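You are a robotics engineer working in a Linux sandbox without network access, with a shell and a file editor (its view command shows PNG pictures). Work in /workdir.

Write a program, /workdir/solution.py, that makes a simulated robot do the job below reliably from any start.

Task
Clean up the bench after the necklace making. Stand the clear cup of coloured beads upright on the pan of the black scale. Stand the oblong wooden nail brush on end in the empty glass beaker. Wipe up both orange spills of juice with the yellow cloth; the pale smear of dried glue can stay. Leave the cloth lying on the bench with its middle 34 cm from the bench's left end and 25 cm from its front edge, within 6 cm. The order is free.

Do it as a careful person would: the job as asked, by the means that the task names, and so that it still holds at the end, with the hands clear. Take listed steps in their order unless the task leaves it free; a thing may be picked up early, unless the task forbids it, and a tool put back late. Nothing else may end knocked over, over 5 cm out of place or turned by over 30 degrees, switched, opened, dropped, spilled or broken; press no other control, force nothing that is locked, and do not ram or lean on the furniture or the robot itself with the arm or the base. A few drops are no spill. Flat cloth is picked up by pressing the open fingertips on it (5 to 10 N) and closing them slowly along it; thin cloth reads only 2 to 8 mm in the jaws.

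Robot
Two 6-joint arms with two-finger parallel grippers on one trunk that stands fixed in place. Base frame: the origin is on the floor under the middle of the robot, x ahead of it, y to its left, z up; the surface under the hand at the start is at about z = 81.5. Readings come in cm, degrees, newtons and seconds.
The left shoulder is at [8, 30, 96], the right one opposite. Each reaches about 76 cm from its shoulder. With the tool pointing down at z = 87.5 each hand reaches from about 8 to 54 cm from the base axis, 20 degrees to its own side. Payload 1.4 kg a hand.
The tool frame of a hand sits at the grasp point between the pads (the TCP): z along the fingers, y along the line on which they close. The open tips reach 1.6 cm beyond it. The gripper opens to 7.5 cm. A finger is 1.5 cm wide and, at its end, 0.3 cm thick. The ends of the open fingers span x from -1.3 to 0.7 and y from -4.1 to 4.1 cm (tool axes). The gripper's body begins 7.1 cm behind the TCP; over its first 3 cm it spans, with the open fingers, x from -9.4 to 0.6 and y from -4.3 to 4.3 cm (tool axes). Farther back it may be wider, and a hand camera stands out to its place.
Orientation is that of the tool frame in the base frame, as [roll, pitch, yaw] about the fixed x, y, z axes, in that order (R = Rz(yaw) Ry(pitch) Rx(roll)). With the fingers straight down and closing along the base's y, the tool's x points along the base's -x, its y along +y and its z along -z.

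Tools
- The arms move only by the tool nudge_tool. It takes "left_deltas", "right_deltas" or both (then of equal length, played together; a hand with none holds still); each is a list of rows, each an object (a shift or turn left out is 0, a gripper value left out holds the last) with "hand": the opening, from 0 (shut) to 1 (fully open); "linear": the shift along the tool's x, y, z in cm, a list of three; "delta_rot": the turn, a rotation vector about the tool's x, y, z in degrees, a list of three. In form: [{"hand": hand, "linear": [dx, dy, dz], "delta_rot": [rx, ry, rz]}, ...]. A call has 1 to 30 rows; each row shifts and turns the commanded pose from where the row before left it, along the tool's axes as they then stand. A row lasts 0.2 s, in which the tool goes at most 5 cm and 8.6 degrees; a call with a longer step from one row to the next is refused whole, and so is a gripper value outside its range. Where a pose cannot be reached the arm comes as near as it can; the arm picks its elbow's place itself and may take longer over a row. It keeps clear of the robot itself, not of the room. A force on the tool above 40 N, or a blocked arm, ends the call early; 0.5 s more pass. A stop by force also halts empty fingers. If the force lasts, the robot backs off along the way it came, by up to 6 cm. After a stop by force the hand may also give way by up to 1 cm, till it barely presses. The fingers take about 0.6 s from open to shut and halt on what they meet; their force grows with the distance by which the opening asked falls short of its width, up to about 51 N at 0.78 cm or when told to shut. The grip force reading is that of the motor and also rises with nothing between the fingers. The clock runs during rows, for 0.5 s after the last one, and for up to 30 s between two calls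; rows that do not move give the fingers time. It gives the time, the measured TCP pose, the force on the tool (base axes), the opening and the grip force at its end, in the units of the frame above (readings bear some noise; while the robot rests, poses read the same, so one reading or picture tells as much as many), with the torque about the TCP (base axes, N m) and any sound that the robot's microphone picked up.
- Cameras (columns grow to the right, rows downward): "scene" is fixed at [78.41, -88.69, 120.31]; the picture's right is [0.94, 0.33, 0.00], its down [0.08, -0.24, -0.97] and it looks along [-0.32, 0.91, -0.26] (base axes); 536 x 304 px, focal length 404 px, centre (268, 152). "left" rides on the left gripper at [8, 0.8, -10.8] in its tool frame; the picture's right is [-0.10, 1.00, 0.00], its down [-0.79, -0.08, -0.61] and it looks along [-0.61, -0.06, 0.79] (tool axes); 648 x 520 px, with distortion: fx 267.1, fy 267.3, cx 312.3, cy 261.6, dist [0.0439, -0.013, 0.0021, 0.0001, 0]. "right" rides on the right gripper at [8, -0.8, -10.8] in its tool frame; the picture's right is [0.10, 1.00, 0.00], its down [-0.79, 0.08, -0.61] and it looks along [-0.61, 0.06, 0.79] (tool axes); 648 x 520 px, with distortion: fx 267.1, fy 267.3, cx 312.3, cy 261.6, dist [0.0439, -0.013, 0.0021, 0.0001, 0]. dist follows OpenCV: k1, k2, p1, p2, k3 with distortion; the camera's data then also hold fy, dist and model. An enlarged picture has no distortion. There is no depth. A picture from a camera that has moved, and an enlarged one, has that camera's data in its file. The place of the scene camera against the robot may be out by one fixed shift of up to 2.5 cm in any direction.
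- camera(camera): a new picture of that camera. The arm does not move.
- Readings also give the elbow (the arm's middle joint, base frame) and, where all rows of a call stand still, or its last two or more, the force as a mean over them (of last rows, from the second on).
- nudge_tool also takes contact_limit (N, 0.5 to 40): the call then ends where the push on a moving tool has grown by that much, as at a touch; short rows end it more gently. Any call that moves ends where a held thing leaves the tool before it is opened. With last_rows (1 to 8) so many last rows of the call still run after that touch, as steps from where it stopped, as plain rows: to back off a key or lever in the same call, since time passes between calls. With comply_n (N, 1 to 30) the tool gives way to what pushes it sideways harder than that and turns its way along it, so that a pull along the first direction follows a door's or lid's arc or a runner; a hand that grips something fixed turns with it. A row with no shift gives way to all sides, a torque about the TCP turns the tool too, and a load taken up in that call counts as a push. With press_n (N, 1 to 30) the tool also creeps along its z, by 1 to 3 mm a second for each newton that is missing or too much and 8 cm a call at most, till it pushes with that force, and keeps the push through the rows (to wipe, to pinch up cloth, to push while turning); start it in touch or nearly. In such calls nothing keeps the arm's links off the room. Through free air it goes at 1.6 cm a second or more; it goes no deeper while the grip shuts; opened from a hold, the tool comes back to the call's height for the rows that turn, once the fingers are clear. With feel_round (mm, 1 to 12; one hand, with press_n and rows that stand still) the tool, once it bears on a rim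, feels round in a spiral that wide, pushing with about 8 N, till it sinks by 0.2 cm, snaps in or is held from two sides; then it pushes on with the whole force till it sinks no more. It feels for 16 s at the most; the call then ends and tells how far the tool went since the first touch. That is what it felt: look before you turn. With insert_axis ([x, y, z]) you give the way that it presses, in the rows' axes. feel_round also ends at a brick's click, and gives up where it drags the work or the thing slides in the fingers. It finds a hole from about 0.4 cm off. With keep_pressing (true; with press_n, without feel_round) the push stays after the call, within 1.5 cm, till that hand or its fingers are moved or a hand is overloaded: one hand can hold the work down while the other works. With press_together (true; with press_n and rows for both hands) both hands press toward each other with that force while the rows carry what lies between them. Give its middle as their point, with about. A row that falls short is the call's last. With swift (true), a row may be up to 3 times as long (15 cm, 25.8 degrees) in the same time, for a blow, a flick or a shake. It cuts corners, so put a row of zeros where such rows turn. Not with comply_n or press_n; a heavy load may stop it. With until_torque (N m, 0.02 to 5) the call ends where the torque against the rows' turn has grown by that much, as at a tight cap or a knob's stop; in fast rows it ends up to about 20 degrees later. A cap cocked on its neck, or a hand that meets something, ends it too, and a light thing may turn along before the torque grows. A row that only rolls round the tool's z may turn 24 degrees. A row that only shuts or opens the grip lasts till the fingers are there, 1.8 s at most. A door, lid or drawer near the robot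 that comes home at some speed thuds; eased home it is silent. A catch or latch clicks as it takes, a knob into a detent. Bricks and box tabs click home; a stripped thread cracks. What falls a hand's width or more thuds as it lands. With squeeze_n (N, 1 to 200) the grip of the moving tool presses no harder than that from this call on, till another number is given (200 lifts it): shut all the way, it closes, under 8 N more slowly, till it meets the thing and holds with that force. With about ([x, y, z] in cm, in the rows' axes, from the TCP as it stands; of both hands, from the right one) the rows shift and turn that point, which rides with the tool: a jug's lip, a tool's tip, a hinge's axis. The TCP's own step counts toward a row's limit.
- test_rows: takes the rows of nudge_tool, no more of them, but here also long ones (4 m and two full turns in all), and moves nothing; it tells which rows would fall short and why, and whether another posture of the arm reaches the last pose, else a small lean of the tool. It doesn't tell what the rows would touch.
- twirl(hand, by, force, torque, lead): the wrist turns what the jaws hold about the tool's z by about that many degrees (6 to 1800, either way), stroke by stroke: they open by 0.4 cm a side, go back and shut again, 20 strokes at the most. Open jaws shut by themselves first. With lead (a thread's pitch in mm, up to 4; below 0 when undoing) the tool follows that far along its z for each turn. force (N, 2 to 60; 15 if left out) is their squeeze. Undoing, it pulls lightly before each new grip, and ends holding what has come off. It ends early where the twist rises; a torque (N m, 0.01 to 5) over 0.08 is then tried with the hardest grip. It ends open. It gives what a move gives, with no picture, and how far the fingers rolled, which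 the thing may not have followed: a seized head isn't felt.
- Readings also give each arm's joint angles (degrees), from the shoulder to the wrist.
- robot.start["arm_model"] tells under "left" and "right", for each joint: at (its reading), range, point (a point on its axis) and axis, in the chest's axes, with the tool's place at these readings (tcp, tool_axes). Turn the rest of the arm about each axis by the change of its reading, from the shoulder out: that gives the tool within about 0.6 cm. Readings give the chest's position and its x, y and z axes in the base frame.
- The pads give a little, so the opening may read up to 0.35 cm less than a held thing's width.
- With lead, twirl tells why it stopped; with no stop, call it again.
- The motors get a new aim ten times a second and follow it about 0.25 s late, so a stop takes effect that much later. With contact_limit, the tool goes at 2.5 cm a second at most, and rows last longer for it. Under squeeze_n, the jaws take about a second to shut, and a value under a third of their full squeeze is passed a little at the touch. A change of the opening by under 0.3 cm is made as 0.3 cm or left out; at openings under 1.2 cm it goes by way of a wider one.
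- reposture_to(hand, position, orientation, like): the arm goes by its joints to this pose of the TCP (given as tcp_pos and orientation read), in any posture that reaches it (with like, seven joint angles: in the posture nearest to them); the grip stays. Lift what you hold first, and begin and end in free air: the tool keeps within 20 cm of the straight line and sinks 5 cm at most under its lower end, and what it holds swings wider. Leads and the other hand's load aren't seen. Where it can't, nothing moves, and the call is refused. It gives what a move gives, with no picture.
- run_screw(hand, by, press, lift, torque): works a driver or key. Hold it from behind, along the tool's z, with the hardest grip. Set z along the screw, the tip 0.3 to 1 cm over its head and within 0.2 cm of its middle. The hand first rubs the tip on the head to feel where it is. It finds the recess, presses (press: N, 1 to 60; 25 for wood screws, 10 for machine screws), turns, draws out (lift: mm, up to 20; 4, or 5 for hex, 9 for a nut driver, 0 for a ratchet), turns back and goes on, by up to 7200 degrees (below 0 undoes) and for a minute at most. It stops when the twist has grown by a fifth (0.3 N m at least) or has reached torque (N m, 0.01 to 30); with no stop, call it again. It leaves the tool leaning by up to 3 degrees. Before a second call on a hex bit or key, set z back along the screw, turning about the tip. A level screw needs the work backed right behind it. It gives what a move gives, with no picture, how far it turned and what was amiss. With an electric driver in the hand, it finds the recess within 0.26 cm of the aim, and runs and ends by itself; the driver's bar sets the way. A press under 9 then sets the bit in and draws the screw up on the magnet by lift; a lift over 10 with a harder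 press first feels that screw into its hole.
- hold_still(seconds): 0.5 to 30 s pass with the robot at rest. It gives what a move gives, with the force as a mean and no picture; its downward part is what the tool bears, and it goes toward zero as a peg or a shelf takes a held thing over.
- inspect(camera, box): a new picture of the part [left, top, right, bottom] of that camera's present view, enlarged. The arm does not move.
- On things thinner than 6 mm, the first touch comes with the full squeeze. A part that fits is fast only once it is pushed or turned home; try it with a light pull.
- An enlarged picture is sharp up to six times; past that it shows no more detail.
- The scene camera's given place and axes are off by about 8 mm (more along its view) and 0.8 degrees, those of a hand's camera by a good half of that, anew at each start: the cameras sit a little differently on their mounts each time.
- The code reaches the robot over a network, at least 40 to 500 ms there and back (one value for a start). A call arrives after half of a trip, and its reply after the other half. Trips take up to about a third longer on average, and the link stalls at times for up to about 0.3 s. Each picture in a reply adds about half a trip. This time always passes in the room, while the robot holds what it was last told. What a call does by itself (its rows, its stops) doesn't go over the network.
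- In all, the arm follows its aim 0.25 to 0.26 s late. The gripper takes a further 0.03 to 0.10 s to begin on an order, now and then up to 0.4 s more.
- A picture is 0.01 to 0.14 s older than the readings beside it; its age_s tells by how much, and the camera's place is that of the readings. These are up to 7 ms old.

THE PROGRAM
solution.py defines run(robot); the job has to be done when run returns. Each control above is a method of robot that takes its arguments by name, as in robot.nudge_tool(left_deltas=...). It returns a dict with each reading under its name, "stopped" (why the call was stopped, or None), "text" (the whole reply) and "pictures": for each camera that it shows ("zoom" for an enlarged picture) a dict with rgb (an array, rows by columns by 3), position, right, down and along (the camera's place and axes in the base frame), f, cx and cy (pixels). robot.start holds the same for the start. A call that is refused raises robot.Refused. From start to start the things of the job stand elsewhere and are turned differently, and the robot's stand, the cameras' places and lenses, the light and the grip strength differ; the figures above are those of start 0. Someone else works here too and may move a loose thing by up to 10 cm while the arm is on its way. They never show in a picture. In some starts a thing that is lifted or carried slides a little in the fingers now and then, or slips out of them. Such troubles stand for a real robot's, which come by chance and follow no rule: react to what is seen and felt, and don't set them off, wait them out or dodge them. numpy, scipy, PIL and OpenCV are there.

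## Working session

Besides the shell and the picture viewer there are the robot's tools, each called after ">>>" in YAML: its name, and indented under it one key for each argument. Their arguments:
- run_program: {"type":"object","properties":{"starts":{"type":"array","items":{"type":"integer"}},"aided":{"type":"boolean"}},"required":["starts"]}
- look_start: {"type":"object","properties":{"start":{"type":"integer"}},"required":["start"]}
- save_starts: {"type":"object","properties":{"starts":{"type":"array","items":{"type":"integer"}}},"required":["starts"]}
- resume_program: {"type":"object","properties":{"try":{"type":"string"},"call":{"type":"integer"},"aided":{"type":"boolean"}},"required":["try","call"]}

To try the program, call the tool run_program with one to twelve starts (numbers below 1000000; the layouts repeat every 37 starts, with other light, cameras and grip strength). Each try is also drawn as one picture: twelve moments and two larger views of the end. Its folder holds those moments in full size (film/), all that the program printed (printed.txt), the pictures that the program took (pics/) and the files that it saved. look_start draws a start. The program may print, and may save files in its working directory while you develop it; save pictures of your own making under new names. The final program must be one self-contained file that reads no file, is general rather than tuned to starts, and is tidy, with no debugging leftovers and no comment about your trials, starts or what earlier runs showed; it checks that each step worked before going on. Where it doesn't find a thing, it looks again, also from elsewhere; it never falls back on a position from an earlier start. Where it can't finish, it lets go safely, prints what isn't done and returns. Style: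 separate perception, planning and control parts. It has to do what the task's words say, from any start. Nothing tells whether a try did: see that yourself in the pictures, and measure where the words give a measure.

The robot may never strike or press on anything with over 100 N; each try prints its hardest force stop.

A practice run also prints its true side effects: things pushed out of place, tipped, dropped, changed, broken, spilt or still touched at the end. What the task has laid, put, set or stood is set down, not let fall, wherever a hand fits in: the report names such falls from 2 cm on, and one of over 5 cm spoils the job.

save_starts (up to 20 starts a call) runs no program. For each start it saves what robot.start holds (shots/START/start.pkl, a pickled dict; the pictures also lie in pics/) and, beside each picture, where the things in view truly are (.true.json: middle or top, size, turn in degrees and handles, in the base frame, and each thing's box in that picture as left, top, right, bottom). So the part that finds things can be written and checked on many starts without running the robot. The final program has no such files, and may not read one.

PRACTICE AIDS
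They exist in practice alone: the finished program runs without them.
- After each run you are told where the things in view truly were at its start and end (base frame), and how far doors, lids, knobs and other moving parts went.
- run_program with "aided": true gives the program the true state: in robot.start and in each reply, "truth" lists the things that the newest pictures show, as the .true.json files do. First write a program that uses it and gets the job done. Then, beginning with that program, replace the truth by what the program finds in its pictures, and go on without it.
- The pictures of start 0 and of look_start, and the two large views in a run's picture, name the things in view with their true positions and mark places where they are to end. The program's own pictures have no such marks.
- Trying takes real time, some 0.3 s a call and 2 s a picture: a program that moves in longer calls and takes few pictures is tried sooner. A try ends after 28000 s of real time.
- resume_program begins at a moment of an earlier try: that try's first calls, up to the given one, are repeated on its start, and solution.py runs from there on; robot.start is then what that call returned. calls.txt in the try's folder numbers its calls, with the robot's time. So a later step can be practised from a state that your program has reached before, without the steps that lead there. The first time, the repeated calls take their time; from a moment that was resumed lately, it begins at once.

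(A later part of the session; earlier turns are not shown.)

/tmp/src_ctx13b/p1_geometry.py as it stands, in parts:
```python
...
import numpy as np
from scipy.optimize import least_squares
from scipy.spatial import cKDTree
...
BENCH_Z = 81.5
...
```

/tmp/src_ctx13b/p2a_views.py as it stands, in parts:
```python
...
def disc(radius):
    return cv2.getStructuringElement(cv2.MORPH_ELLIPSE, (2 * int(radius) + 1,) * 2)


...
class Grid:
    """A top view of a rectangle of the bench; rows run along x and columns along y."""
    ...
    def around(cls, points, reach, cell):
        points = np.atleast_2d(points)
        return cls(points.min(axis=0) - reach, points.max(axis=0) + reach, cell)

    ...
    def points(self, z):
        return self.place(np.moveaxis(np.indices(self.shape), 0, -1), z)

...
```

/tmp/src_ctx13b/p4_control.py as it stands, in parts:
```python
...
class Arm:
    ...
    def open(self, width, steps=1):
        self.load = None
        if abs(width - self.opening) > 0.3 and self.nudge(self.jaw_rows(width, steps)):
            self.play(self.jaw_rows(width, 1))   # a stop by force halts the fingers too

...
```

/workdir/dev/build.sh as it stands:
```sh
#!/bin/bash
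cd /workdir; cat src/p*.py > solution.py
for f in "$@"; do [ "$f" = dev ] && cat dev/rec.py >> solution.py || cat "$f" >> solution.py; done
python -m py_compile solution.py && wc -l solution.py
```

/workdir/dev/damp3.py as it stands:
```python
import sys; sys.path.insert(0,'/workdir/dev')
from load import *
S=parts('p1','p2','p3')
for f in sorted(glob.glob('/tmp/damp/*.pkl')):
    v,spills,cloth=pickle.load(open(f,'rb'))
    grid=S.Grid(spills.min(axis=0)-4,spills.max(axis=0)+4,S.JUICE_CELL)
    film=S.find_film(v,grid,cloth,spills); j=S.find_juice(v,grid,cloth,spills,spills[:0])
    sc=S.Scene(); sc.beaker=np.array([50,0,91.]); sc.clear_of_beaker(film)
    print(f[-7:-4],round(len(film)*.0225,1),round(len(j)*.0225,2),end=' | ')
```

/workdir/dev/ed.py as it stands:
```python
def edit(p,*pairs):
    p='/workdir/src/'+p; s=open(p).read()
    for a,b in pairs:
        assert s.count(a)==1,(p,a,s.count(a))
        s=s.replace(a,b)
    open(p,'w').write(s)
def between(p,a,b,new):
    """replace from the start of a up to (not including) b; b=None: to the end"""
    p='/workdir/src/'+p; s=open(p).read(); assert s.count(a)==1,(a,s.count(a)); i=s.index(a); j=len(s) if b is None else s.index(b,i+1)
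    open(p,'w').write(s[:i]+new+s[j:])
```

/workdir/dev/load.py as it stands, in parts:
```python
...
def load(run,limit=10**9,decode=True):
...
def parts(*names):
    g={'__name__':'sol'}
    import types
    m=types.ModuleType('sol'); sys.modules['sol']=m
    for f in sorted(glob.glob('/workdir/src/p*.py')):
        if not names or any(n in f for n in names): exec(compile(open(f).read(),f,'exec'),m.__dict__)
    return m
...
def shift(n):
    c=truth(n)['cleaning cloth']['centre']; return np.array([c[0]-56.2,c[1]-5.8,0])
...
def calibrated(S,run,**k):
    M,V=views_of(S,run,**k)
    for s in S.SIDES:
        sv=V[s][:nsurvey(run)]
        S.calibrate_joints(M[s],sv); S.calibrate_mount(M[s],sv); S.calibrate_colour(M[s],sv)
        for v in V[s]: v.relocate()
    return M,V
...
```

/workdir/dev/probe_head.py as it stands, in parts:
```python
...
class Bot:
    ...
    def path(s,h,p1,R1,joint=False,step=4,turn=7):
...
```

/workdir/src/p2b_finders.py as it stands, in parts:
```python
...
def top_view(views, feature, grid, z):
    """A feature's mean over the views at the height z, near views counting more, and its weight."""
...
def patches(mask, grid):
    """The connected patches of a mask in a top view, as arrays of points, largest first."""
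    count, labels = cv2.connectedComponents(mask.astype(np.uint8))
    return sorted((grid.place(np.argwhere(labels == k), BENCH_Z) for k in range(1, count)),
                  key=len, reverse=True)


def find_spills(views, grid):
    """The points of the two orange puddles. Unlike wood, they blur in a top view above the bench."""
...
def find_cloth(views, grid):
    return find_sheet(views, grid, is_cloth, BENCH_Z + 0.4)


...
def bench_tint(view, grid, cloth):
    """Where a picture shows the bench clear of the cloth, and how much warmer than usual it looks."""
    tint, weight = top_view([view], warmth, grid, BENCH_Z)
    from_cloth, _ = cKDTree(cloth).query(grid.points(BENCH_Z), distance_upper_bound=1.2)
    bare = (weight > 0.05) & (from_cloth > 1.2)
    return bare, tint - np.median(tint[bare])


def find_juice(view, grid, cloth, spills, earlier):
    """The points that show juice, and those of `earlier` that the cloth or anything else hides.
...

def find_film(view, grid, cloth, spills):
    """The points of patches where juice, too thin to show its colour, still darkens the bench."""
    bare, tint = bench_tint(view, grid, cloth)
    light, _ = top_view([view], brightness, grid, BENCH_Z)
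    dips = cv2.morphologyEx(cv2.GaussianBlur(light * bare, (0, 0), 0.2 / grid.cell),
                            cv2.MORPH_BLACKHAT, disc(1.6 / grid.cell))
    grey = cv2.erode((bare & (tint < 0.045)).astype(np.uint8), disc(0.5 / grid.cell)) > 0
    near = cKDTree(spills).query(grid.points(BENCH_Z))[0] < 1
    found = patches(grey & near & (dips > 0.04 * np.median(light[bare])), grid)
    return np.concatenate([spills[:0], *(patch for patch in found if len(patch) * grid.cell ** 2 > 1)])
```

>>> run_program:
  starts: [200017,200031,200039,200042]

```text
start 200017: the program ran to its end; ended at 406 s after 186 calls; force stops 0; side effects: none; picture: runs/068_start200017/film.png
truly, at the start (base frame, cm): bead cup middle [39.1, -23.3, 85.8], turned 86.0 degrees; kitchen scale pan top [61.8, -38.0, 83.3], turned -90.0 degrees; nail brush middle [42.4, 11.8, 83.2], turned -37.0 degrees; lab beaker middle [31.6, -21.2, 86.2], turned -48.0 degrees; cleaning cloth middle [56.2, -9.2, 81.6], its own corners [[43.9, 3.4, 81.6], [43.5, -20.5, 81.7], [67.7, -21.2, 81.6], [68.1, 2.7, 81.6]], 100% lying open; long workbench top [56.0, -60.0, 81.5], turned -90.0 degrees; kitchen scale middle [60.0, -38.0, 82.4], turned -90.0 degrees; kitchen scale tare button middle [51.4, -43.5, 83.4], slid to -0.0 (shut 0.0, open 0.2); plywood offcut middle [52.0, -49.0, 81.8], turned -40.0 degrees; rubber stamp middle [53.0, 15.0, 85.4], turned -90.0 degrees; index card middle [32.0, 12.0, 81.6], turned -90.0 degrees; plywood offcut middle [73.0, -27.0, 81.8], turned -110.0 degrees; battery charger middle [66.0, -60.0, 82.9], turned -90.0 degrees; ink pad middle [70.0, 11.0, 82.3], turned -90.0 degrees; charger switch middle [69.5, -62.7, 84.6], turned to -12.0 degrees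 (shut -12.0, open 12.0)
truly, at the end (base frame, cm): bead cup middle [60.9, -37.7, 87.6], turned 46.0 degrees; kitchen scale pan top [61.8, -38.0, 83.3], turned -90.0 degrees; nail brush middle [31.4, -20.7, 86.6], turned 114.0 degrees; lab beaker middle [31.5, -21.2, 86.2], turned -49.0 degrees; cleaning cloth middle [46.3, -10.2, 82.5], its own corners [[43.2, -6.9, 83.7], [39.8, -8.4, 83.5], [45.2, -18.9, 81.6], [48.5, -0.2, 81.6]], 30% lying open; long workbench top [56.0, -60.0, 81.5], turned -90.0 degrees; plywood offcut middle [52.0, -49.0, 81.8], turned -40.0 degrees; index card middle [32.1, 14.5, 81.6], turned -93.0 degrees
truly, parts that move: kitchen scale tare button slides from 0 (shut) to 2 (open) mm: -0 at the start, -0 to -0 on the way, -0 at the end; charger switch turns from -12 (shut) to 12 (open) degrees: -12 at the start, -12 to -12 on the way, -12 at the end; right spring contact slides from 0 (shut) to 4 (open) mm: -0 at the start, -0 to -0 on the way, -0 at the end; tester spring contact slides from 0 (shut) to 4 (open) mm: -0 at the start, -0 to -0 on the way, -0 at the end; test key slides from 0 (shut) to 2 (open) mm: -0 at the start, -0 to -0 on the way, -0 at the end; left spring contact slides from 0 (shut) to 4 (open) mm: -0 at the start, -0 to -0 on the way, -0 at the end

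start 200031: the program ran to its end; ended at 413 s after 203 calls; force stops 0; side effects: none; picture: runs/068_start200031/film.png
truly, at the start (base frame, cm): bead cup middle [38.3, -22.8, 85.8], turned -93.0 degrees; kitchen scale pan top [61.8, -23.0, 83.3], turned -90.0 degrees; nail brush middle [45.3, 24.7, 83.2], turned 58.0 degrees; lab beaker middle [24.7, -17.8, 86.2], turned -19.0 degrees; cleaning cloth middle [56.2, 5.8, 81.6], its own corners [[43.9, 18.4, 81.6], [43.5, -5.5, 81.7], [67.7, -6.2, 81.6], [68.1, 17.7, 81.6]], 100% lying open; index card middle [32.0, 27.0, 81.6], turned -90.0 degrees; rubber stamp middle [53.0, 30.0, 85.4], turned -90.0 degrees; kitchen scale tare button middle [51.4, -28.5, 83.4], slid to -0.0 (shut 0.0, open 0.2); plywood offcut middle [52.0, -34.0, 81.8], turned -40.0 degrees; ink pad middle [70.0, 26.0, 82.3], turned -90.0 degrees; kitchen scale middle [60.0, -23.0, 82.4], turned -90.0 degrees; tester spring contact middle [52.1, -59.3, 84.1], slid to -0.0 (shut 0.0, open 0.4); battery charger middle [66.0, -45.0, 82.9], turned -90.0 degrees; battery tester middle [57.0, -60.0, 82.9], turned -98.0 degrees; test key middle [59.2, -60.3, 84.4], slid to -0.0 (shut 0.0, open 0.2); charger switch middle [69.5, -47.7, 84.6], turned to -12.0 degrees (shut -12.0, open 12.0)
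truly, at the end (base frame, cm): bead cup middle [59.6, -23.3, 87.6], turned -121.0 degrees; kitchen scale pan top [61.8, -23.0, 83.3], turned -90.0 degrees; nail brush middle [25.1, -17.7, 86.6], turned 92.0 degrees; lab beaker middle [24.8, -17.8, 86.2], turned -19.0 degrees; cleaning cloth middle [44.7, 4.6, 82.5], its own corners [[39.7, 3.6, 81.6], [42.4, 0.5, 85.1], [48.6, -1.6, 81.6], [43.3, 14.1, 81.6]], 22% lying open; index card middle [32.0, 27.0, 81.6], turned -90.0 degrees; plywood offcut middle [52.0, -34.0, 81.8], turned -40.0 degrees; kitchen scale tare button middle [51.4, -28.5, 83.4], slid to -0.0 (shut 0.0, open 0.2); battery tester middle [57.0, -60.0, 82.9], turned -98.0 degrees; rubber stamp middle [53.0, 30.0, 85.4], turned -90.0 degrees; test key middle [59.2, -60.3, 84.4], slid to -0.0 (shut 0.0, open 0.2); rechargeable battery middle [56.0, -70.2, 82.6], turned 0.0 degrees
truly, parts that move: kitchen scale tare button slides from 0 (shut) to 2 (open) mm: -0 at the start, -0 to -0 on the way, -0 at the end; tester spring contact slides from 0 (shut) to 4 (open) mm: -0 at the start, -0 to -0 on the way, -0 at the end; test key slides from 0 (shut) to 2 (open) mm: -0 at the start, -0 to -0 on the way, -0 at the end; charger switch turns from -12 (shut) to 12 (open) degrees: -12 at the start, -12 to -12 on the way, -12 at the end; right spring contact slides from 0 (shut) to 4 (open) mm: -0 at the start, -0 to -0 on the way, -0 at the end; left spring contact slides from 0 (shut) to 4 (open) mm: -0 at the start, -0 to -0 on the way, -0 at the end

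start 200039: the program ran to its end; ended at 443 s after 194 calls; force stops 0; side effects: none; picture: runs/068_start200039/film.png
truly, at the start (base frame, cm): bead cup middle [42.6, -11.6, 85.8], turned 111.0 degrees; kitchen scale pan top [61.8, -23.0, 83.3], turned -90.0 degrees; nail brush middle [45.6, 22.1, 83.2], turned 23.0 degrees; lab beaker middle [30.8, -19.3, 86.2], turned -108.0 degrees; cleaning cloth middle [56.2, 5.8, 81.6], its own corners [[43.9, 18.4, 81.6], [43.5, -5.5, 81.7], [67.7, -6.2, 81.6], [68.1, 17.7, 81.6]], 100% lying open; long workbench top [56.0, -45.0, 81.5], turned -90.0 degrees; index card middle [32.0, 27.0, 81.6], turned -90.0 degrees; kitchen scale tare button middle [51.4, -28.5, 83.4], slid to -0.0 (shut 0.0, open 0.2); rubber stamp middle [53.0, 30.0, 85.4], turned -90.0 degrees; plywood offcut middle [52.0, -34.0, 81.8], turned -40.0 degrees; kitchen scale middle [60.0, -23.0, 82.4], turned -90.0 degrees; ink pad middle [70.0, 26.0, 82.3], turned -90.0 degrees; battery charger middle [66.0, -45.0, 82.9], turned -90.0 degrees; charger switch middle [69.5, -47.7, 84.6], turned to -12.0 degrees (shut -12.0, open 12.0); battery tester middle [57.0, -60.0, 82.9], turned -98.0 degrees; test key middle [59.2, -60.3, 84.4], slid to -0.0 (shut 0.0, open 0.2)
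truly, at the end (base frame, cm): bead cup middle [60.1, -23.0, 87.6], turned 65.0 degrees; kitchen scale pan top [61.8, -23.0, 83.3], turned -90.0 degrees; nail brush middle [30.6, -19.1, 86.6], turned 121.0 degrees; lab beaker middle [30.6, -19.3, 86.2], turned -109.0 degrees; cleaning cloth middle [46.9, 7.4, 82.3], its own corners [[42.4, 7.1, 83.7], [42.1, 5.0, 82.4], [48.1, -0.6, 81.6], [47.1, 17.2, 81.6]], 26% lying open; long workbench top [56.0, -45.0, 81.5], turned -90.0 degrees; index card middle [32.0, 27.0, 81.6], turned -90.0 degrees; plywood offcut middle [52.0, -34.0, 81.8], turned -40.0 degrees; kitchen scale tare button middle [51.4, -28.5, 83.4], slid to -0.0 (shut 0.0, open 0.2); battery tester middle [57.0, -60.0, 82.9], turned -98.0 degrees; rubber stamp middle [53.0, 30.0, 85.4], turned -90.0 degrees; test key middle [59.2, -60.3, 84.4], slid to -0.0 (shut 0.0, open 0.2); rechargeable battery middle [56.0, -70.2, 82.6], turned 0.0 degrees
truly, parts that move: kitchen scale tare button slides from 0 (shut) to 2 (open) mm: -0 at the start, -0 to -0 on the way, -0 at the end; charger switch turns from -12 (shut) to 12 (open) degrees: -12 at the start, -12 to -12 on the way, -12 at the end; test key slides from 0 (shut) to 2 (open) mm: -0 at the start, -0 to -0 on the way, -0 at the end; left spring contact slides from 0 (shut) to 4 (open) mm: -0 at the start, -0 to -0 on the way, -0 at the end; right spring contact slides from 0 (shut) to 4 (open) mm: -0 at the start, -0 to -0 on the way, -0 at the end; tester spring contact slides from 0 (shut) to 4 (open) mm: -0 at the start, -0 to -0 on the way, -0 at the end

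start 200042: the program ran to its end; ended at 295 s after 150 calls; force stops 0; side effects: none; picture: runs/068_start200042/film.png
truly, at the start (base frame, cm): bead cup middle [41.1, -28.8, 85.8], turned 163.0 degrees; kitchen scale pan top [61.8, -33.0, 83.3], turned -90.0 degrees; nail brush middle [44.8, 17.8, 83.2], turned -78.0 degrees; lab beaker middle [27.9, -21.5, 86.2], turned -25.0 degrees; cleaning cloth middle [56.2, -4.2, 81.6], its own corners [[43.9, 8.4, 81.6], [43.5, -15.5, 81.7], [67.7, -16.2, 81.6], [68.1, 7.7, 81.6]], 100% lying open; long workbench top [56.0, -55.0, 81.5], turned -90.0 degrees; index card middle [32.0, 17.0, 81.6], turned -90.0 degrees; rubber stamp middle [53.0, 20.0, 85.4], turned -90.0 degrees; tester spring contact middle [52.1, -69.3, 84.1], slid to -0.0 (shut 0.0, open 0.4); plywood offcut middle [52.0, -44.0, 81.8], turned -40.0 degrees; ink pad middle [70.0, 16.0, 82.3], turned -90.0 degrees; battery tester middle [57.0, -70.0, 82.9], turned -98.0 degrees; test key middle [59.2, -70.3, 84.4], slid to -0.0 (shut 0.0, open 0.2); battery tray middle [56.0, -84.0, 82.4], turned -90.0 degrees; battery charger middle [66.0, -55.0, 82.9], turned -90.0 degrees; rechargeable battery middle [56.0, -88.2, 82.6], turned 0.0 degrees
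truly, at the end (base frame, cm): bead cup middle [60.7, -32.8, 87.6], turned 142.0 degrees; kitchen scale pan top [61.8, -33.0, 83.3], turned -90.0 degrees; nail brush middle [28.3, -21.9, 86.5], turned 113.0 degrees; lab beaker middle [28.0, -21.5, 86.2], turned -25.0 degrees; cleaning cloth middle [45.7, -3.3, 82.1], its own corners [[39.1, 0.4, 81.6], [40.5, -7.2, 82.5], [47.3, -14.9, 81.6], [52.9, 7.3, 81.6]], 43% lying open; long workbench top [56.0, -55.0, 81.5], turned -90.0 degrees; plywood offcut middle [52.0, -44.0, 81.8], turned -40.0 degrees; kitchen scale tare button middle [51.4, -38.5, 83.4], slid to -0.0 (shut 0.0, open 0.2); tester spring contact middle [52.1, -69.3, 84.1], slid to -0.0 (shut 0.0, open 0.4); index card middle [32.0, 17.0, 81.6], turned -90.0 degrees
truly, parts that move: tester spring contact slides from 0 (shut) to 4 (open) mm: -0 at the start, -0 to -0 on the way, -0 at the end; test key slides from 0 (shut) to 2 (open) mm: -0 at the start, -0 to -0 on the way, -0 at the end; charger switch turns from -12 (shut) to 12 (open) degrees: -12 at the start, -12 to -12 on the way, -12 at the end; kitchen scale tare button slides from 0 (shut) to 2 (open) mm: -0 at the start, -0 to -0 on the way, -0 at the end; left spring contact slides from 0 (shut) to 4 (open) mm: -0 at the start, -0 to -0 on the way, -0 at the end; right spring contact slides from 0 (shut) to 4 (open) mm: -0 at the start, -0 to -0 on the way, -0 at the end
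```

```bash
cd /workdir; for d in runs/068_*; do echo $d; grep -E "juice|Planning|Looking|Not done|\] card" $d/out.txt | cut -c1-110; done; python dev/endg.py 068
```

```text
runs/068_start200017
[36 51s] card [32.1  12.25 81.5 ] 16
[36 51s] survey: in beaker False brush (array([42.25, 12.19, 83.2 ]), array([-0.8 ,  0.59,  0.  ]), array([0.,
[102 207s] juice 43.27 [33.73 -5.6  81.5 ] cloth area 558
[124 276s] juice 0.49 [31.17  0.81 81.5 ] cloth area 191
[150 356s] juice 0.0  cloth area 174
[186 406s] card [32.21 14.79 81.5 ] 16
[186 406s] survey: in beaker True brush None stamp [53.1 15.3 81.5] card [32.21 14.79 81.5 ]
runs/068_start200031
[36 48s] card [31.95 27.25 81.5 ] 16
[36 48s] survey: in beaker False brush (array([45.32, 25.26, 83.2 ]), array([0.53, 0.85, 0.  ]), array([0., 0.
[82 146s] juice 43.16 [34.19  8.58 81.5 ] cloth area 565
[106 215s] juice 0.38 [31.18  5.19 81.5 ] cloth area 154
[128 282s] juice 1.4 [35.89  3.71 81.5 ] cloth area 131
[149 328s] juice 0.0  cloth area 130
[167 366s] juice 0.0  cloth area 124
[203 413s] card [31.95 27.4  81.5 ] 16
[203 413s] survey: in beaker True brush None stamp [53.1 30.3 81.5] card [31.95 27.4  81.5 ]
runs/068_start200039
[37 61s] card [32.1 27.1 81.5] 16
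[37 61s] survey: in beaker False brush (array([45.65, 22.13, 83.2 ]), array([0.92, 0.39, 0.  ]), array([0., 0.
[105 229s] juice 43.94 [34.08  8.32 81.5 ] cloth area 558
[136 319s] juice 0.36 [34.68  2.94 81.5 ] cloth area 161
[158 384s] juice 0.0  cloth area 150
[194 443s] card [32.1 27.1 81.5] 16
[194 443s] survey: in beaker True brush None stamp [53.4 30.  81.5] card [32.1 27.1 81.5]
runs/068_start200042
[37 53s] card [32.35 17.2  81.5 ] 16
[37 53s] survey: in beaker False brush (array([44.72, 18.56, 83.2 ]), array([-0.24,  0.97,  0.  ]), array([0.,
[83 155s] juice 42.82 [34.35 -1.4  81.5 ] cloth area 566
[113 241s] juice 0.0  cloth area 226
[150 295s] card [32.35 17.2  81.5 ] 16
[150 295s] survey: in beaker True brush None stamp [52.9 20.1 81.5] card [32.35 17.2  81.5 ]
```

View /workdir/view/a.png

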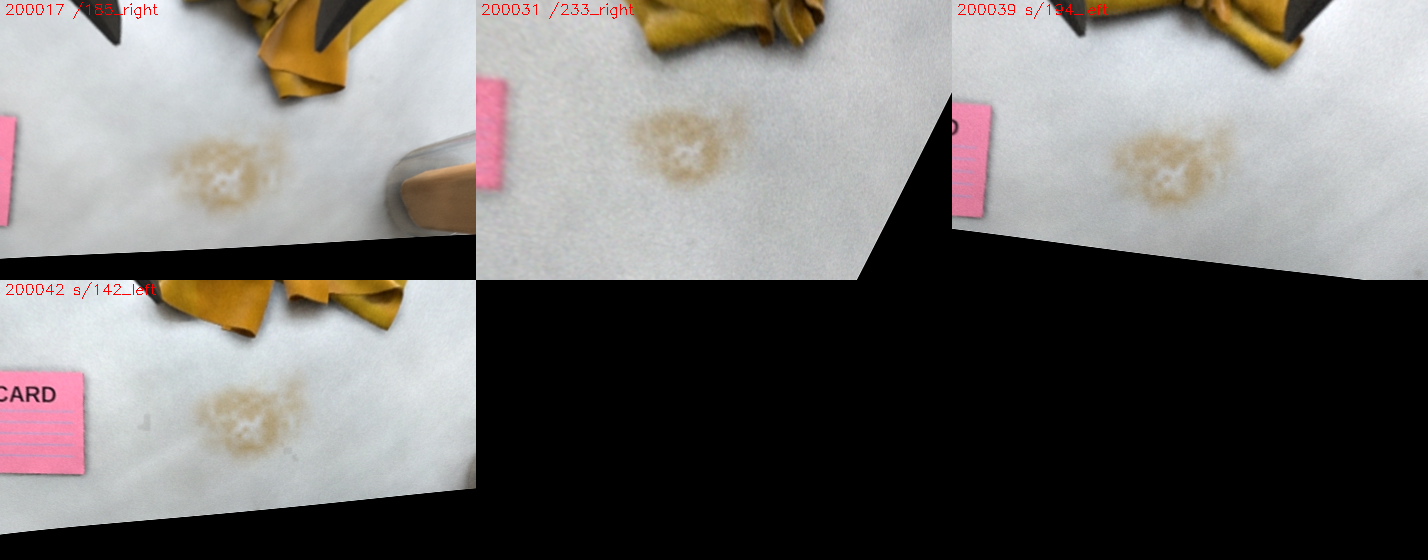

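```bash
cd /workdir; cat dev/load.py | head -60; grep -n camera runs/068_start200031/calls.txt | sed -n 24,36p
```

```text
import pickle, cv2, numpy as np, sys, os, glob
sys.path.insert(0,'/workdir/dev')
def load(run,limit=10**9,decode=True):
    out=[]
    with open(f'/workdir/runs/{run}/rec.pkl','rb') as f:
        while len(out)<limit:
            try: name,kw,r=pickle.load(f)
            except EOFError: break
            for p in r.get('pictures',{}).values() if decode else (): p['rgb']=cv2.imdecode(p['rgb'],1)
            out.append((name,kw,r))
    return out
def parts(*names):
    g={'__name__':'sol'}
    import types
    m=types.ModuleType('sol'); sys.modules['sol']=m
    for f in sorted(glob.glob('/workdir/src/p*.py')):
        if not names or any(n in f for n in names): exec(compile(open(f).read(),f,'exec'),m.__dict__)
    return m
import json
np.set_printoptions(suppress=True,precision=2,linewidth=200)
STARTS=[0,1,2,3,5,10,11,12,16,17,23,32]
def truth(n):
    d={}
    for f in glob.glob(f'/workdir/shots/{n%37}/pics/*.true.json'):
        d.update({t['name']:t for t in json.load(open(f))['things']})
    return d
def shift(n):
    c=truth(n)['cleaning cloth']['centre']; return np.array([c[0]-56.2,c[1]-5.8,0])
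def views_of(S,run,start_pics=False,limit=10**9,keep=lambda i,n:True):
    L=load(run,limit,False); st=L[0][2]; M={s:S.ArmModel(s,st) for s in S.SIDES}; V={s:[] for s in S.SIDES}; last=st
    for i,(n,k,r) in enumerate(L):
        if 'time' in r: last=r
        for c,p in r.get('pictures',{}).items():
            if c in M and (i or start_pics) and (i<40 or keep(i,len(L))):
                p['rgb']=cv2.imdecode(p['rgb'],1); v=S.View(p,M[c],np.delete(last[c+'_joint angles'],2),last[c+'_gripper_width']); v.call=i; v.side=c; v.state=last; V[c].append(v)
    return M,V
def calibrated(S,run,**k):
    M,V=views_of(S,run,**k)
    for s in S.SIDES:
        sv=V[s][:nsurvey(run)]
        S.calibrate_joints(M[s],sv); S.calibrate_mount(M[s],sv); S.calibrate_colour(M[s],sv)
        for v in V[s]: v.relocate()
    return M,V
def nsurvey(run): return 5 if run[:3]=='009' else 6 if int(run[:3])<16 else 8
def plain(S,run,keep=(),opening={}):
    """calibrated views of a run without recorder (needs shots/START/start.pkl); openings by call"""
    st=pickle.load(open(f'/workdir/shots/{run.split("start")[1]}/start.pkl','rb')); M={s:S.ArmModel(s,st) for s in S.SIDES}; V={s:[] for s in S.SIDES}
    mount={s:S.View(st['pictures'][s],M[s],M[s].first_joints,7.5).mount for s in S.SIDES}
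    calls=[int(l.split()[0]) for l in open(f'/workdir/runs/{run}/calls.txt') if 'camera' in l]
    files=[f for f in sorted(glob.glob(f'/workdir/runs/{run}/pics/*.png')) if '/000_' not in f]
    for k,(c,f) in enumerate(zip(calls,files)):
        if k>=16 and c not in keep: continue
        s='left' if 'left' in f else 'right'; p=json.load(open(f[:-3]+'json')); p['rgb']=cv2.imread(f)[...,::-1].copy()
        R=S.Rotation.from_matrix(np.transpose([p[k] for k in ('right','down','along')])).as_matrix()
        v=S.View(p,M[s],M[s].joints_for(S.Pose(np.array(p['position']),R).times(mount[s].inverse())),opening.get(c,7.49)); v.call=c; v.side=s; V[s].append(v)
    for s in S.SIDES:
        sv=V[s][:8]; S.calibrate_joints(M[s],sv); S.calibrate_mount(M[s],sv); S.calibrate_colour(M[s],sv)
        for v in V[s]: v.relocate()
    return M,V
66:66 121.2 s camera
71:71 127.6 s camera
77:77 138.8 s camera
80:80 143.6 s camera
82:82 146.0 s camera
86:86 152.7 s camera
106:106 215.3 s camera
110:110 227.2 s camera
124:124 271.4 s camera
128:128 282.2 s camera
132:132 288.4 s camera
147:147 325.4 s camera
149:149 328.2 s camera
```

```bash
cd /workdir; cat > dev/damp4.py <<'EOF'
"""damp4.py RUN:call ...: contrast-stretched top view with juice (green) and film (red)"""
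import sys; sys.path.insert(0,'/workdir/dev')
from load import *
S=parts('p1','p2','p3'); ims=[]
for a in sys.argv[1:]:
    run,cs=a.split(':'); cs=[int(c) for c in cs.split(',')]; n=int(run.split('start')[1]); sh=shift(n)
    M,V=calibrated(S,run,keep=lambda i,n:i in cs); views=[v for s in V for v in V[s][:8]]
    spills=S.find_spills(views,S.Grid((20+sh[0],-62),(58,40+sh[1]),S.CLOTH_CELL))
    for c in cs:
        v=[x for s in V for x in V[s] if x.call==c][0]
        cloth=S.find_cloth([v],S.Grid.around(np.array([45,6,81.5])+sh,30,S.CLOTH_CELL))
        grid=S.Grid(spills.min(axis=0)-4,spills.max(axis=0)+4,S.JUICE_CELL)
        film=S.find_film(v,grid,cloth,spills); j=S.find_juice(v,grid,cloth,spills,spills[:0])
        rgb=np.stack([S.top_view([v],lambda v:v.balanced[...,k],grid,S.BENCH_Z)[0] for k in (2,1,0)],-1)
        rgb=((rgb/np.median(rgb.reshape(-1,3),0)-1)*400+170).clip(0,255).astype(np.uint8)
        rgb=cv2.resize(rgb[::-1,::-1],(480,260))
        for pts,col in ((film,(0,0,255)),(j,(0,160,0))):
            if len(pts):
                m=S.cKDTree(pts).query(grid.points(S.BENCH_Z))[0]<0.45
                cv2.drawContours(rgb,cv2.findContours(cv2.resize(m[::-1,::-1].astype(np.uint8),(480,260),interpolation=0),cv2.RETR_LIST,cv2.CHAIN_APPROX_NONE)[0],-1,col,1)
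        cv2.putText(rgb,f'{n}:{c} film {len(film)*.0225:.1f} juice {len(j)*.0225:.2f}',(4,252),0,.5,(255,0,0),1); ims.append(rgb)
while len(ims)%3: ims.append(np.zeros_like(ims[0]))
cv2.imwrite('/workdir/view/a.png',np.vstack([np.hstack(ims[i:i+3]) for i in range(0,len(ims),3)]))
EOF
python dev/damp4.py 068_start200031:106,128,149 068_start200039:136,158 068_start200017:124
```

```text
(no output)
```

View /workdir/view/a.png

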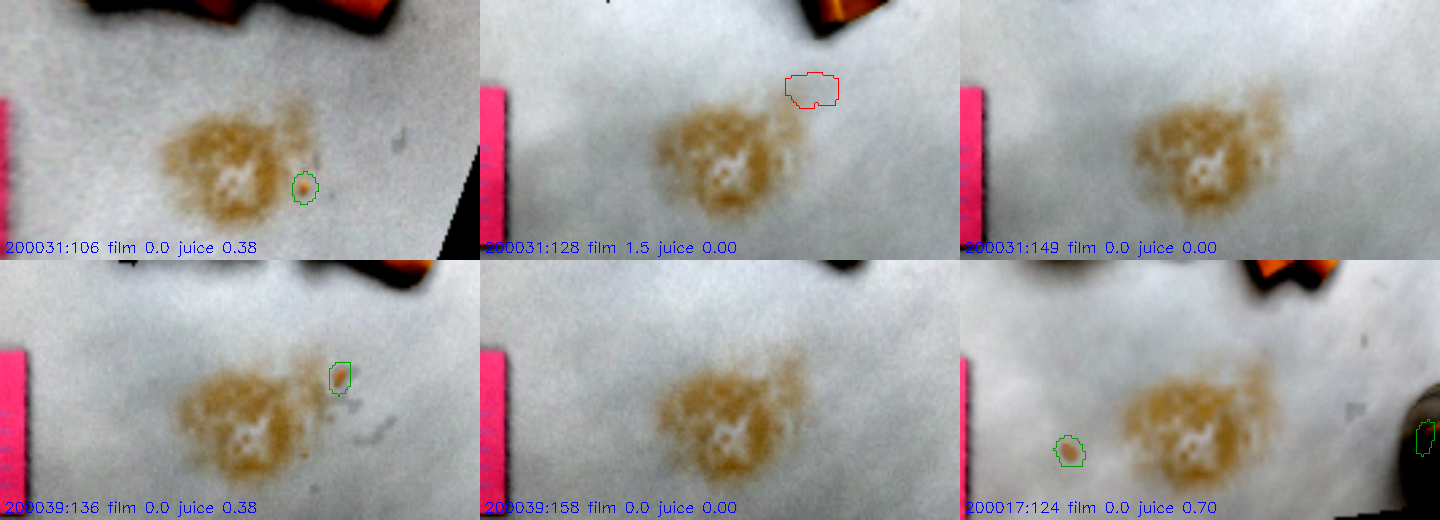

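```bash
cd /workdir; sed -i 's|        film=S.find_film(v,grid,cloth,spills); j=|        pickle.dump((v,spills,cloth),open(f"/tmp/damp/3{n%100:02d}{c:03d}.pkl","wb"))\n        film=S.find_film(v,grid,cloth,spills); j=|' dev/damp4.py; python dev/damp4.py 068_start200031:106,128,149 068_start200039:136,158 068_start200042:113
cat > dev/damp5.py <<'EOF'
import sys; sys.path.insert(0,'/workdir/dev')
from load import *
from scipy.ndimage import median_filter
S=parts('p1','p2','p3'); ims=[]
TH=float(sys.argv[1]); AREA=float(sys.argv[2]); W=int(sys.argv[3])
for f in sorted(glob.glob('/tmp/damp/*.pkl')):
    v,spills,cloth=pickle.load(open(f,'rb'))
    grid=S.Grid(spills.min(axis=0)-4,spills.max(axis=0)+4,S.JUICE_CELL)
    bare,tint=S.bench_tint(v,grid,cloth)
    light=cv2.GaussianBlur(S.top_view([v],S.brightness,grid,S.BENCH_Z)[0]*bare,(0,0),0.15/grid.cell)
    dark=1-light/(median_filter(light,W)+1e-3)
    ok=(S.cKDTree(spills).query(grid.points(S.BENCH_Z))[0]<1.0)&(cv2.erode((bare&(tint<0.045)).astype(np.uint8),S.disc(0.5/grid.cell))>0)
    m=(dark>TH)&ok
    _,lab,st,_=cv2.connectedComponentsWithStats(m.astype(np.uint8)); m&=st[lab,cv2.CC_STAT_AREA]*.0225>AREA
    rgb=np.stack([S.top_view([v],lambda v:v.balanced[...,k],grid,S.BENCH_Z)[0] for k in (2,1,0)],-1)
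    rgb=((rgb/np.median(rgb.reshape(-1,3),0)-1)*400+170).clip(0,255).astype(np.uint8)
    rgb=cv2.resize(rgb[::-1,::-1],(280,150)); mm=cv2.resize(m[::-1,::-1].astype(np.uint8),(280,150),interpolation=0)
    cv2.drawContours(rgb,cv2.findContours(cv2.dilate(mm,np.ones((5,5))),cv2.RETR_LIST,cv2.CHAIN_APPROX_NONE)[0],-1,(0,0,255),1)
    cv2.putText(rgb,f'{f[-9:-4]} {m.sum()*.0225:.1f}',(4,144),0,.45,(255,0,0),1); ims.append(rgb)
    print(f[-9:-4],round(m.sum()*.0225,1),end=' | ')
cv2.imwrite('/workdir/view/a.png',np.vstack([np.hstack(ims[i:i+6]) for i in range(0,len(ims),6)]))
EOF
time python dev/damp5.py 0.025 0.4 29
```

```text
00012 0.6 | 00013 0.0 | 00014 0.0 | 00015 4.2 | 00016 2.8 | 00017 5.0 | 00018 3.0 | 00019 0.6 | 00020 0.4 | 00021 0.0 | 00022 0.0 | 00023 2.6 | 00024 0.0 | 00025 2.7 | 00026 2.3 | 00027 0.0 | 00028 1.2 | 00029 3.6 | 00030 5.2 | 00031 5.4 | 00032 3.2 | 00033 3.7 | 00034 1.3 | 00035 1.4 | 00036 0.0 | 00037 1.3 | 00038 2.3 | 00039 5.2 | 00040 0.7 | 00041 0.0 | 00042 4.1 | 00043 0.4 | 00044 3.6 | 00045 8.1 | 00046 4.0 | 00047 0.6 | 31106 0.9 | 31128 1.6 | 31149 1.1 | 39136 1.8 | 39158 0.4 | 42113 3.0 | 
real	0m7.203s
user	0m6.842s
sys	0m0.290s
```

View /workdir/view/a.png

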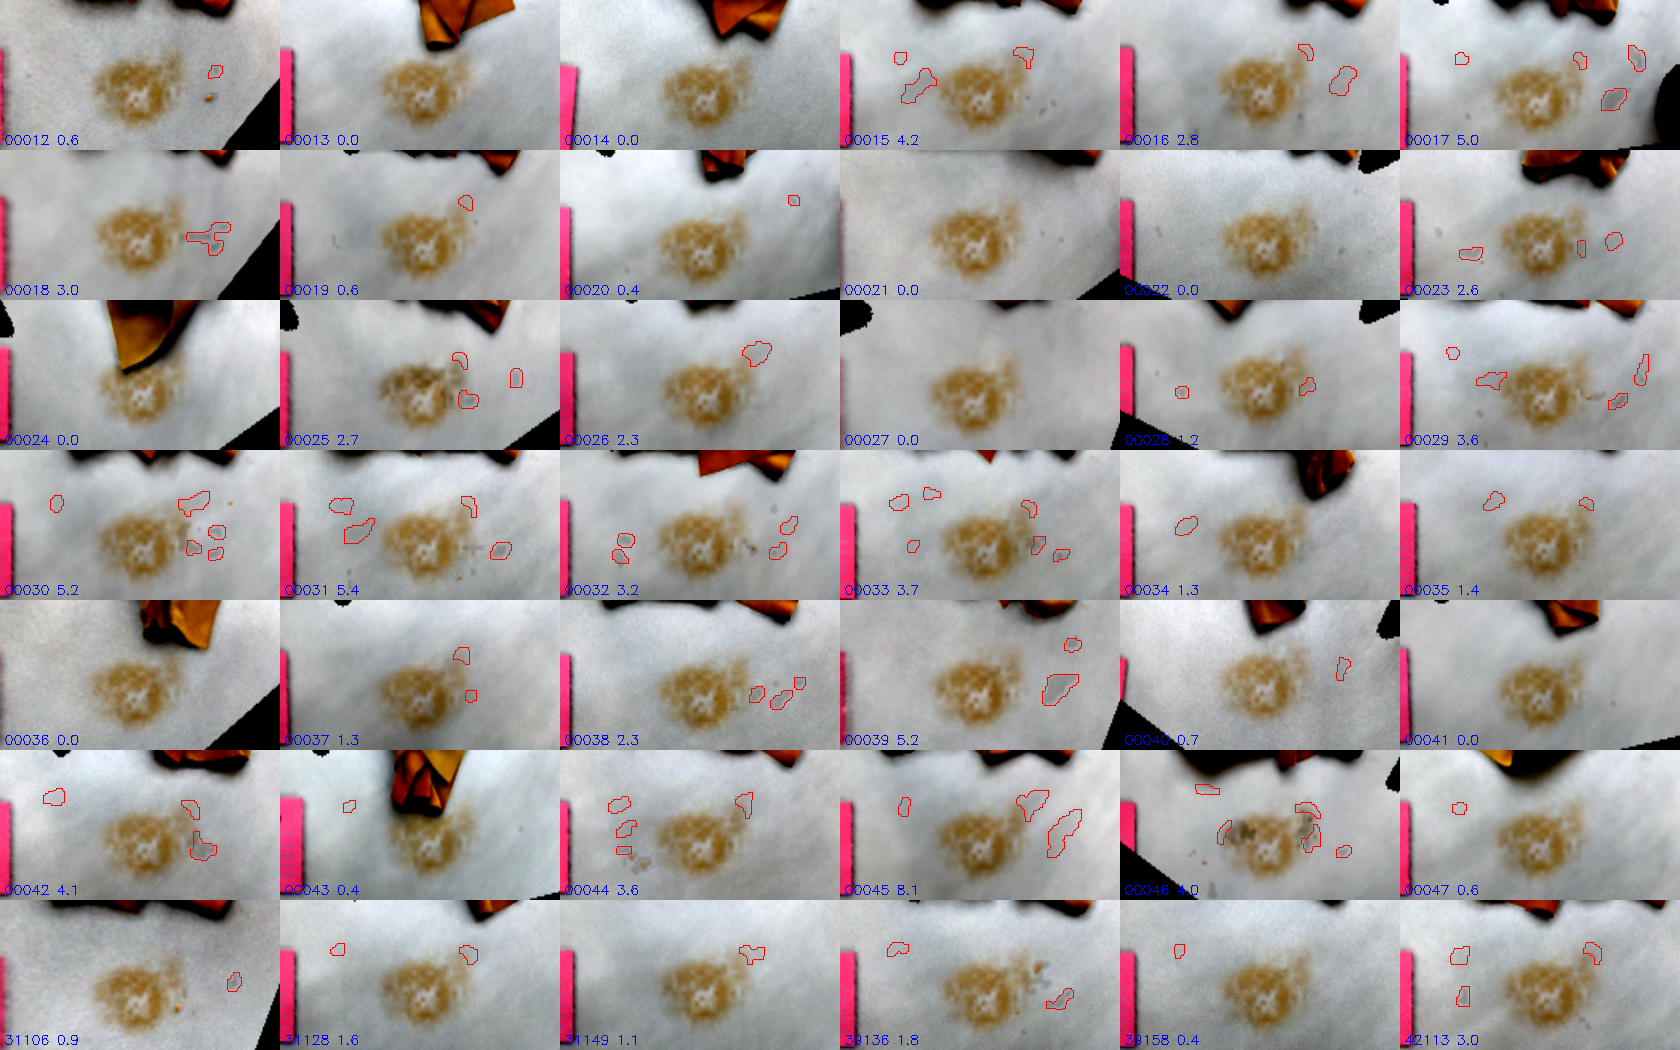

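```bash
cd /workdir; for a in "0.035 0.4 29" "0.04 0.4 29" "0.045 0.3 29"; do echo "== $a"; python dev/damp5.py $a | tr '|' '\n' | grep -v " 0.0 " | tr '\n' '|'; echo; done
```

```text
== 0.035 0.4 29
 00017 3.4 | 00018 1.5 | 00023 0.9 | 00025 1.4 | 00026 1.1 | 00029 0.7 | 00030 1.7 | 00031 2.5 | 00032 1.2 | 00033 0.4 | 00037 0.6 | 00038 1.3 | 00039 4.6 | 00042 2.0 | 00044 0.7 | 00045 1.9 | 00046 2.5 | 31106 0.7 | 31128 0.5 | 39136 0.5 | 42113 1.1 | |
== 0.04 0.4 29
 00017 3.2 | 00018 1.2 | 00023 0.8 | 00025 1.1 | 00026 0.7 | 00029 0.7 | 00030 1.5 | 00031 1.4 | 00032 1.0 | 00037 0.5 | 00038 0.5 | 00039 4.2 | 00042 1.3 | 00044 0.4 | 00045 1.5 | 00046 1.8 | 31106 0.6 | 42113 0.6 | |
== 0.045 0.3 29
 00017 2.8 | 00018 0.9 | 00023 0.7 | 00025 1.0 | 00026 0.3 | 00029 0.6 | 00030 0.9 | 00031 0.9 | 00032 0.9 | 00039 4.0 | 00042 1.1 | 00044 0.3 | 00045 1.0 | 00046 1.2 | 31106 0.5 | 42113 0.5 | |
```

```bash
cd /workdir; sed -n 1,30p src/p1_geometry.py; cat > /tmp/e.py <<'EOF'
import sys; sys.path.insert(0,'/workdir/dev')
from ed import *
between('p2b_finders.py','def find_film(view, grid, cloth, spills):',None,'''def find_film(view, grid, cloth, spills):
    """The points of patches where juice, too thin to show its colour, still darkens the bench."""
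    bare, tint = bench_tint(view, grid, cloth)
    light = cv2.GaussianBlur(top_view([view], brightness, grid, BENCH_Z)[0] * bare, (0, 0), 1)
    dark = light < 0.96 * median_filter(light, int(4.4 / grid.cell))
    grey = cv2.erode((bare & (tint < 0.045)).astype(np.uint8), disc(0.5 / grid.cell)) > 0
    near = cKDTree(spills).query(grid.points(BENCH_Z))[0] < 1
    wide = [patch for patch in patches(dark & grey & near, grid) if len(patch) * grid.cell ** 2 > 1.1]
    return np.concatenate([np.empty((0, 3)), *wide])
''')
edit('p1_geometry.py',('from scipy.optimize','from scipy.ndimage import median_filter\nfrom scipy.optimize'))
EOF
python /tmp/e.py; python dev/damp3.py | tr '|' '\n' | awk '$2>0' | tr '\n' '|'
```

```text
"""Clears the bench: cup onto the scale, brush into the beaker, spills wiped, cloth laid down.

Lengths are in cm and angles in degrees, in the robot's base frame unless said otherwise.
"""
import heapq
from collections import Counter
from dataclasses import dataclass, replace
from functools import partial
from itertools import product

import cv2
import numpy as np
from scipy.optimize import least_squares
from scipy.spatial import cKDTree
from scipy.spatial.transform import Rotation

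# ======================================================================================
# The job, the sizes of its things, and the robot's geometry
# ======================================================================================

BENCH_Z = 81.5
CLOTH_FROM_LEFT, CLOTH_FROM_FRONT = 34.0, 25.0

CUP_HEIGHT, CUP_RIM_RADIUS, CUP_FOOT_RADIUS, BEAD_LEVEL = 8.5, 3.7, 2.7, 2.8
BEAKER_HEIGHT, BEAKER_RADIUS = 9.5, 3.5
BRUSH_LENGTH, BRUSH_WIDTH, BRUSH_HEIGHT, BRUSH_BLOCK = 9.5, 3.6, 3.4, 1.9
SCALE_LENGTH, SCALE_WIDTH, SCALE_HEIGHT, PAN_WIDTH, PAN_OFFSET = 22.0, 17.0, 1.8, 14.0, 1.8
STAMP_FOOT, STAMP_KNOB_RADIUS, STAMP_HEIGHT = (6.2, 3.2, 2.0), 1.7, 7.8
CARD_LENGTH, CARD_WIDTH = 12.7, 7.6

 017 2.0 0.0 | 039 3.6 0.0 | 042 1.3 0.0 | 045 1.3 0.0 |
```

```bash
cd /workdir; awk 'length>105' src/*.py; dev/build.sh; cp solution.py /tmp/solution_069.py; rm -rf /tmp/src_ctx14a; cp -r src /tmp/src_ctx14a; python -m pyflakes solution.py 2>&1 | head; diff /tmp/solution_065.py solution.py
```

```text
2233 solution.py
python3.13: No module named pyflakes
12a13
> from scipy.ndimage import median_filter
920a922,933
> def brightness(view):
>     return view.balanced.mean(axis=-1)
> 
> 
> def bench_tint(view, grid, cloth):
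>     """Where a picture shows the bench clear of the cloth, and how much warmer than usual it looks."""
>     tint, weight = top_view([view], warmth, grid, BENCH_Z)
>     from_cloth, _ = cKDTree(cloth).query(grid.points(BENCH_Z), distance_upper_bound=1.2)
>     bare = (weight > 0.05) & (from_cloth > 1.2)
>     return bare, tint - np.median(tint[bare])
> 
> 
927,930c940,941
<     plain, weight = top_view([view], is_juice, grid, BENCH_Z)
<     tint, _ = top_view([view], warmth, grid, BENCH_Z)
<     bare = (weight > 0.05) & (cKDTree(cloth).query(points, distance_upper_bound=1.2)[0] > 1.2)
<     tint -= np.median(tint[bare])
---
>     plain, _ = top_view([view], is_juice, grid, BENCH_Z)
>     bare, tint = bench_tint(view, grid, cloth)
937a949,959
> def find_film(view, grid, cloth, spills):
>     """The points of patches where juice, too thin to show its colour, still darkens the bench."""
>     bare, tint = bench_tint(view, grid, cloth)
>     light = cv2.GaussianBlur(top_view([view], brightness, grid, BENCH_Z)[0] * bare, (0, 0), 1)
>     dark = light < 0.96 * median_filter(light, int(4.4 / grid.cell))
>     grey = cv2.erode((bare & (tint < 0.045)).astype(np.uint8), disc(0.5 / grid.cell)) > 0
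>     near = cKDTree(spills).query(grid.points(BENCH_Z))[0] < 1
>     wide = [patch for patch in patches(dark & grey & near, grid) if len(patch) * grid.cell ** 2 > 1.1]
>     return np.concatenate([np.empty((0, 3)), *wide])
> 
> 
1047a1070,1075
>     def clear_of_beaker(self, points):
>         """Those of the points that the cloth can reach without coming near the beaker."""
>         if self.beaker is None:
>             return points
>         return points[level_distance(points, self.beaker) > BEAKER_RADIUS + 3.5]
> 
1754a1783
> FILM_ATTEMPTS = 4              # a shadow may pass for a damp film, so that is wiped only so often
2101,2106c2130,2140
<             view = views[-1]
<             grid = Grid(scene.spills.min(axis=0) - 4, scene.spills.max(axis=0) + 4, JUICE_CELL)
<             cloth = find_cloth([view], around)
<             hide([view], scene.brush_parts() + scene.stamp_parts() + scene.cup_parts())
<             scene.juice = find_juice(view, grid, scene.cloth if cloth is None else cloth, scene.spills,
<                                      scene.spills if scene.juice is None else scene.juice)
---
>             cloth = find_cloth(views[-1:], around)
>             self.inspect_juice(views[-1], scene.cloth if cloth is None else cloth)
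> 
>     def inspect_juice(self, view, cloth):
>         scene = self.scene
>         grid = Grid(scene.spills.min(axis=0) - 4, scene.spills.max(axis=0) + 4, JUICE_CELL)
>         hide([view], scene.brush_parts() + scene.stamp_parts() + scene.cup_parts())
>         scene.juice = find_juice(view, grid, cloth, scene.spills,
>                                  scene.spills if scene.juice is None else scene.juice)
>         if scene.juice_is_gone() and self.tries[self.wipe] < FILM_ATTEMPTS:
>             scene.juice = scene.clear_of_beaker(find_film(view, grid, cloth, scene.spills))
```

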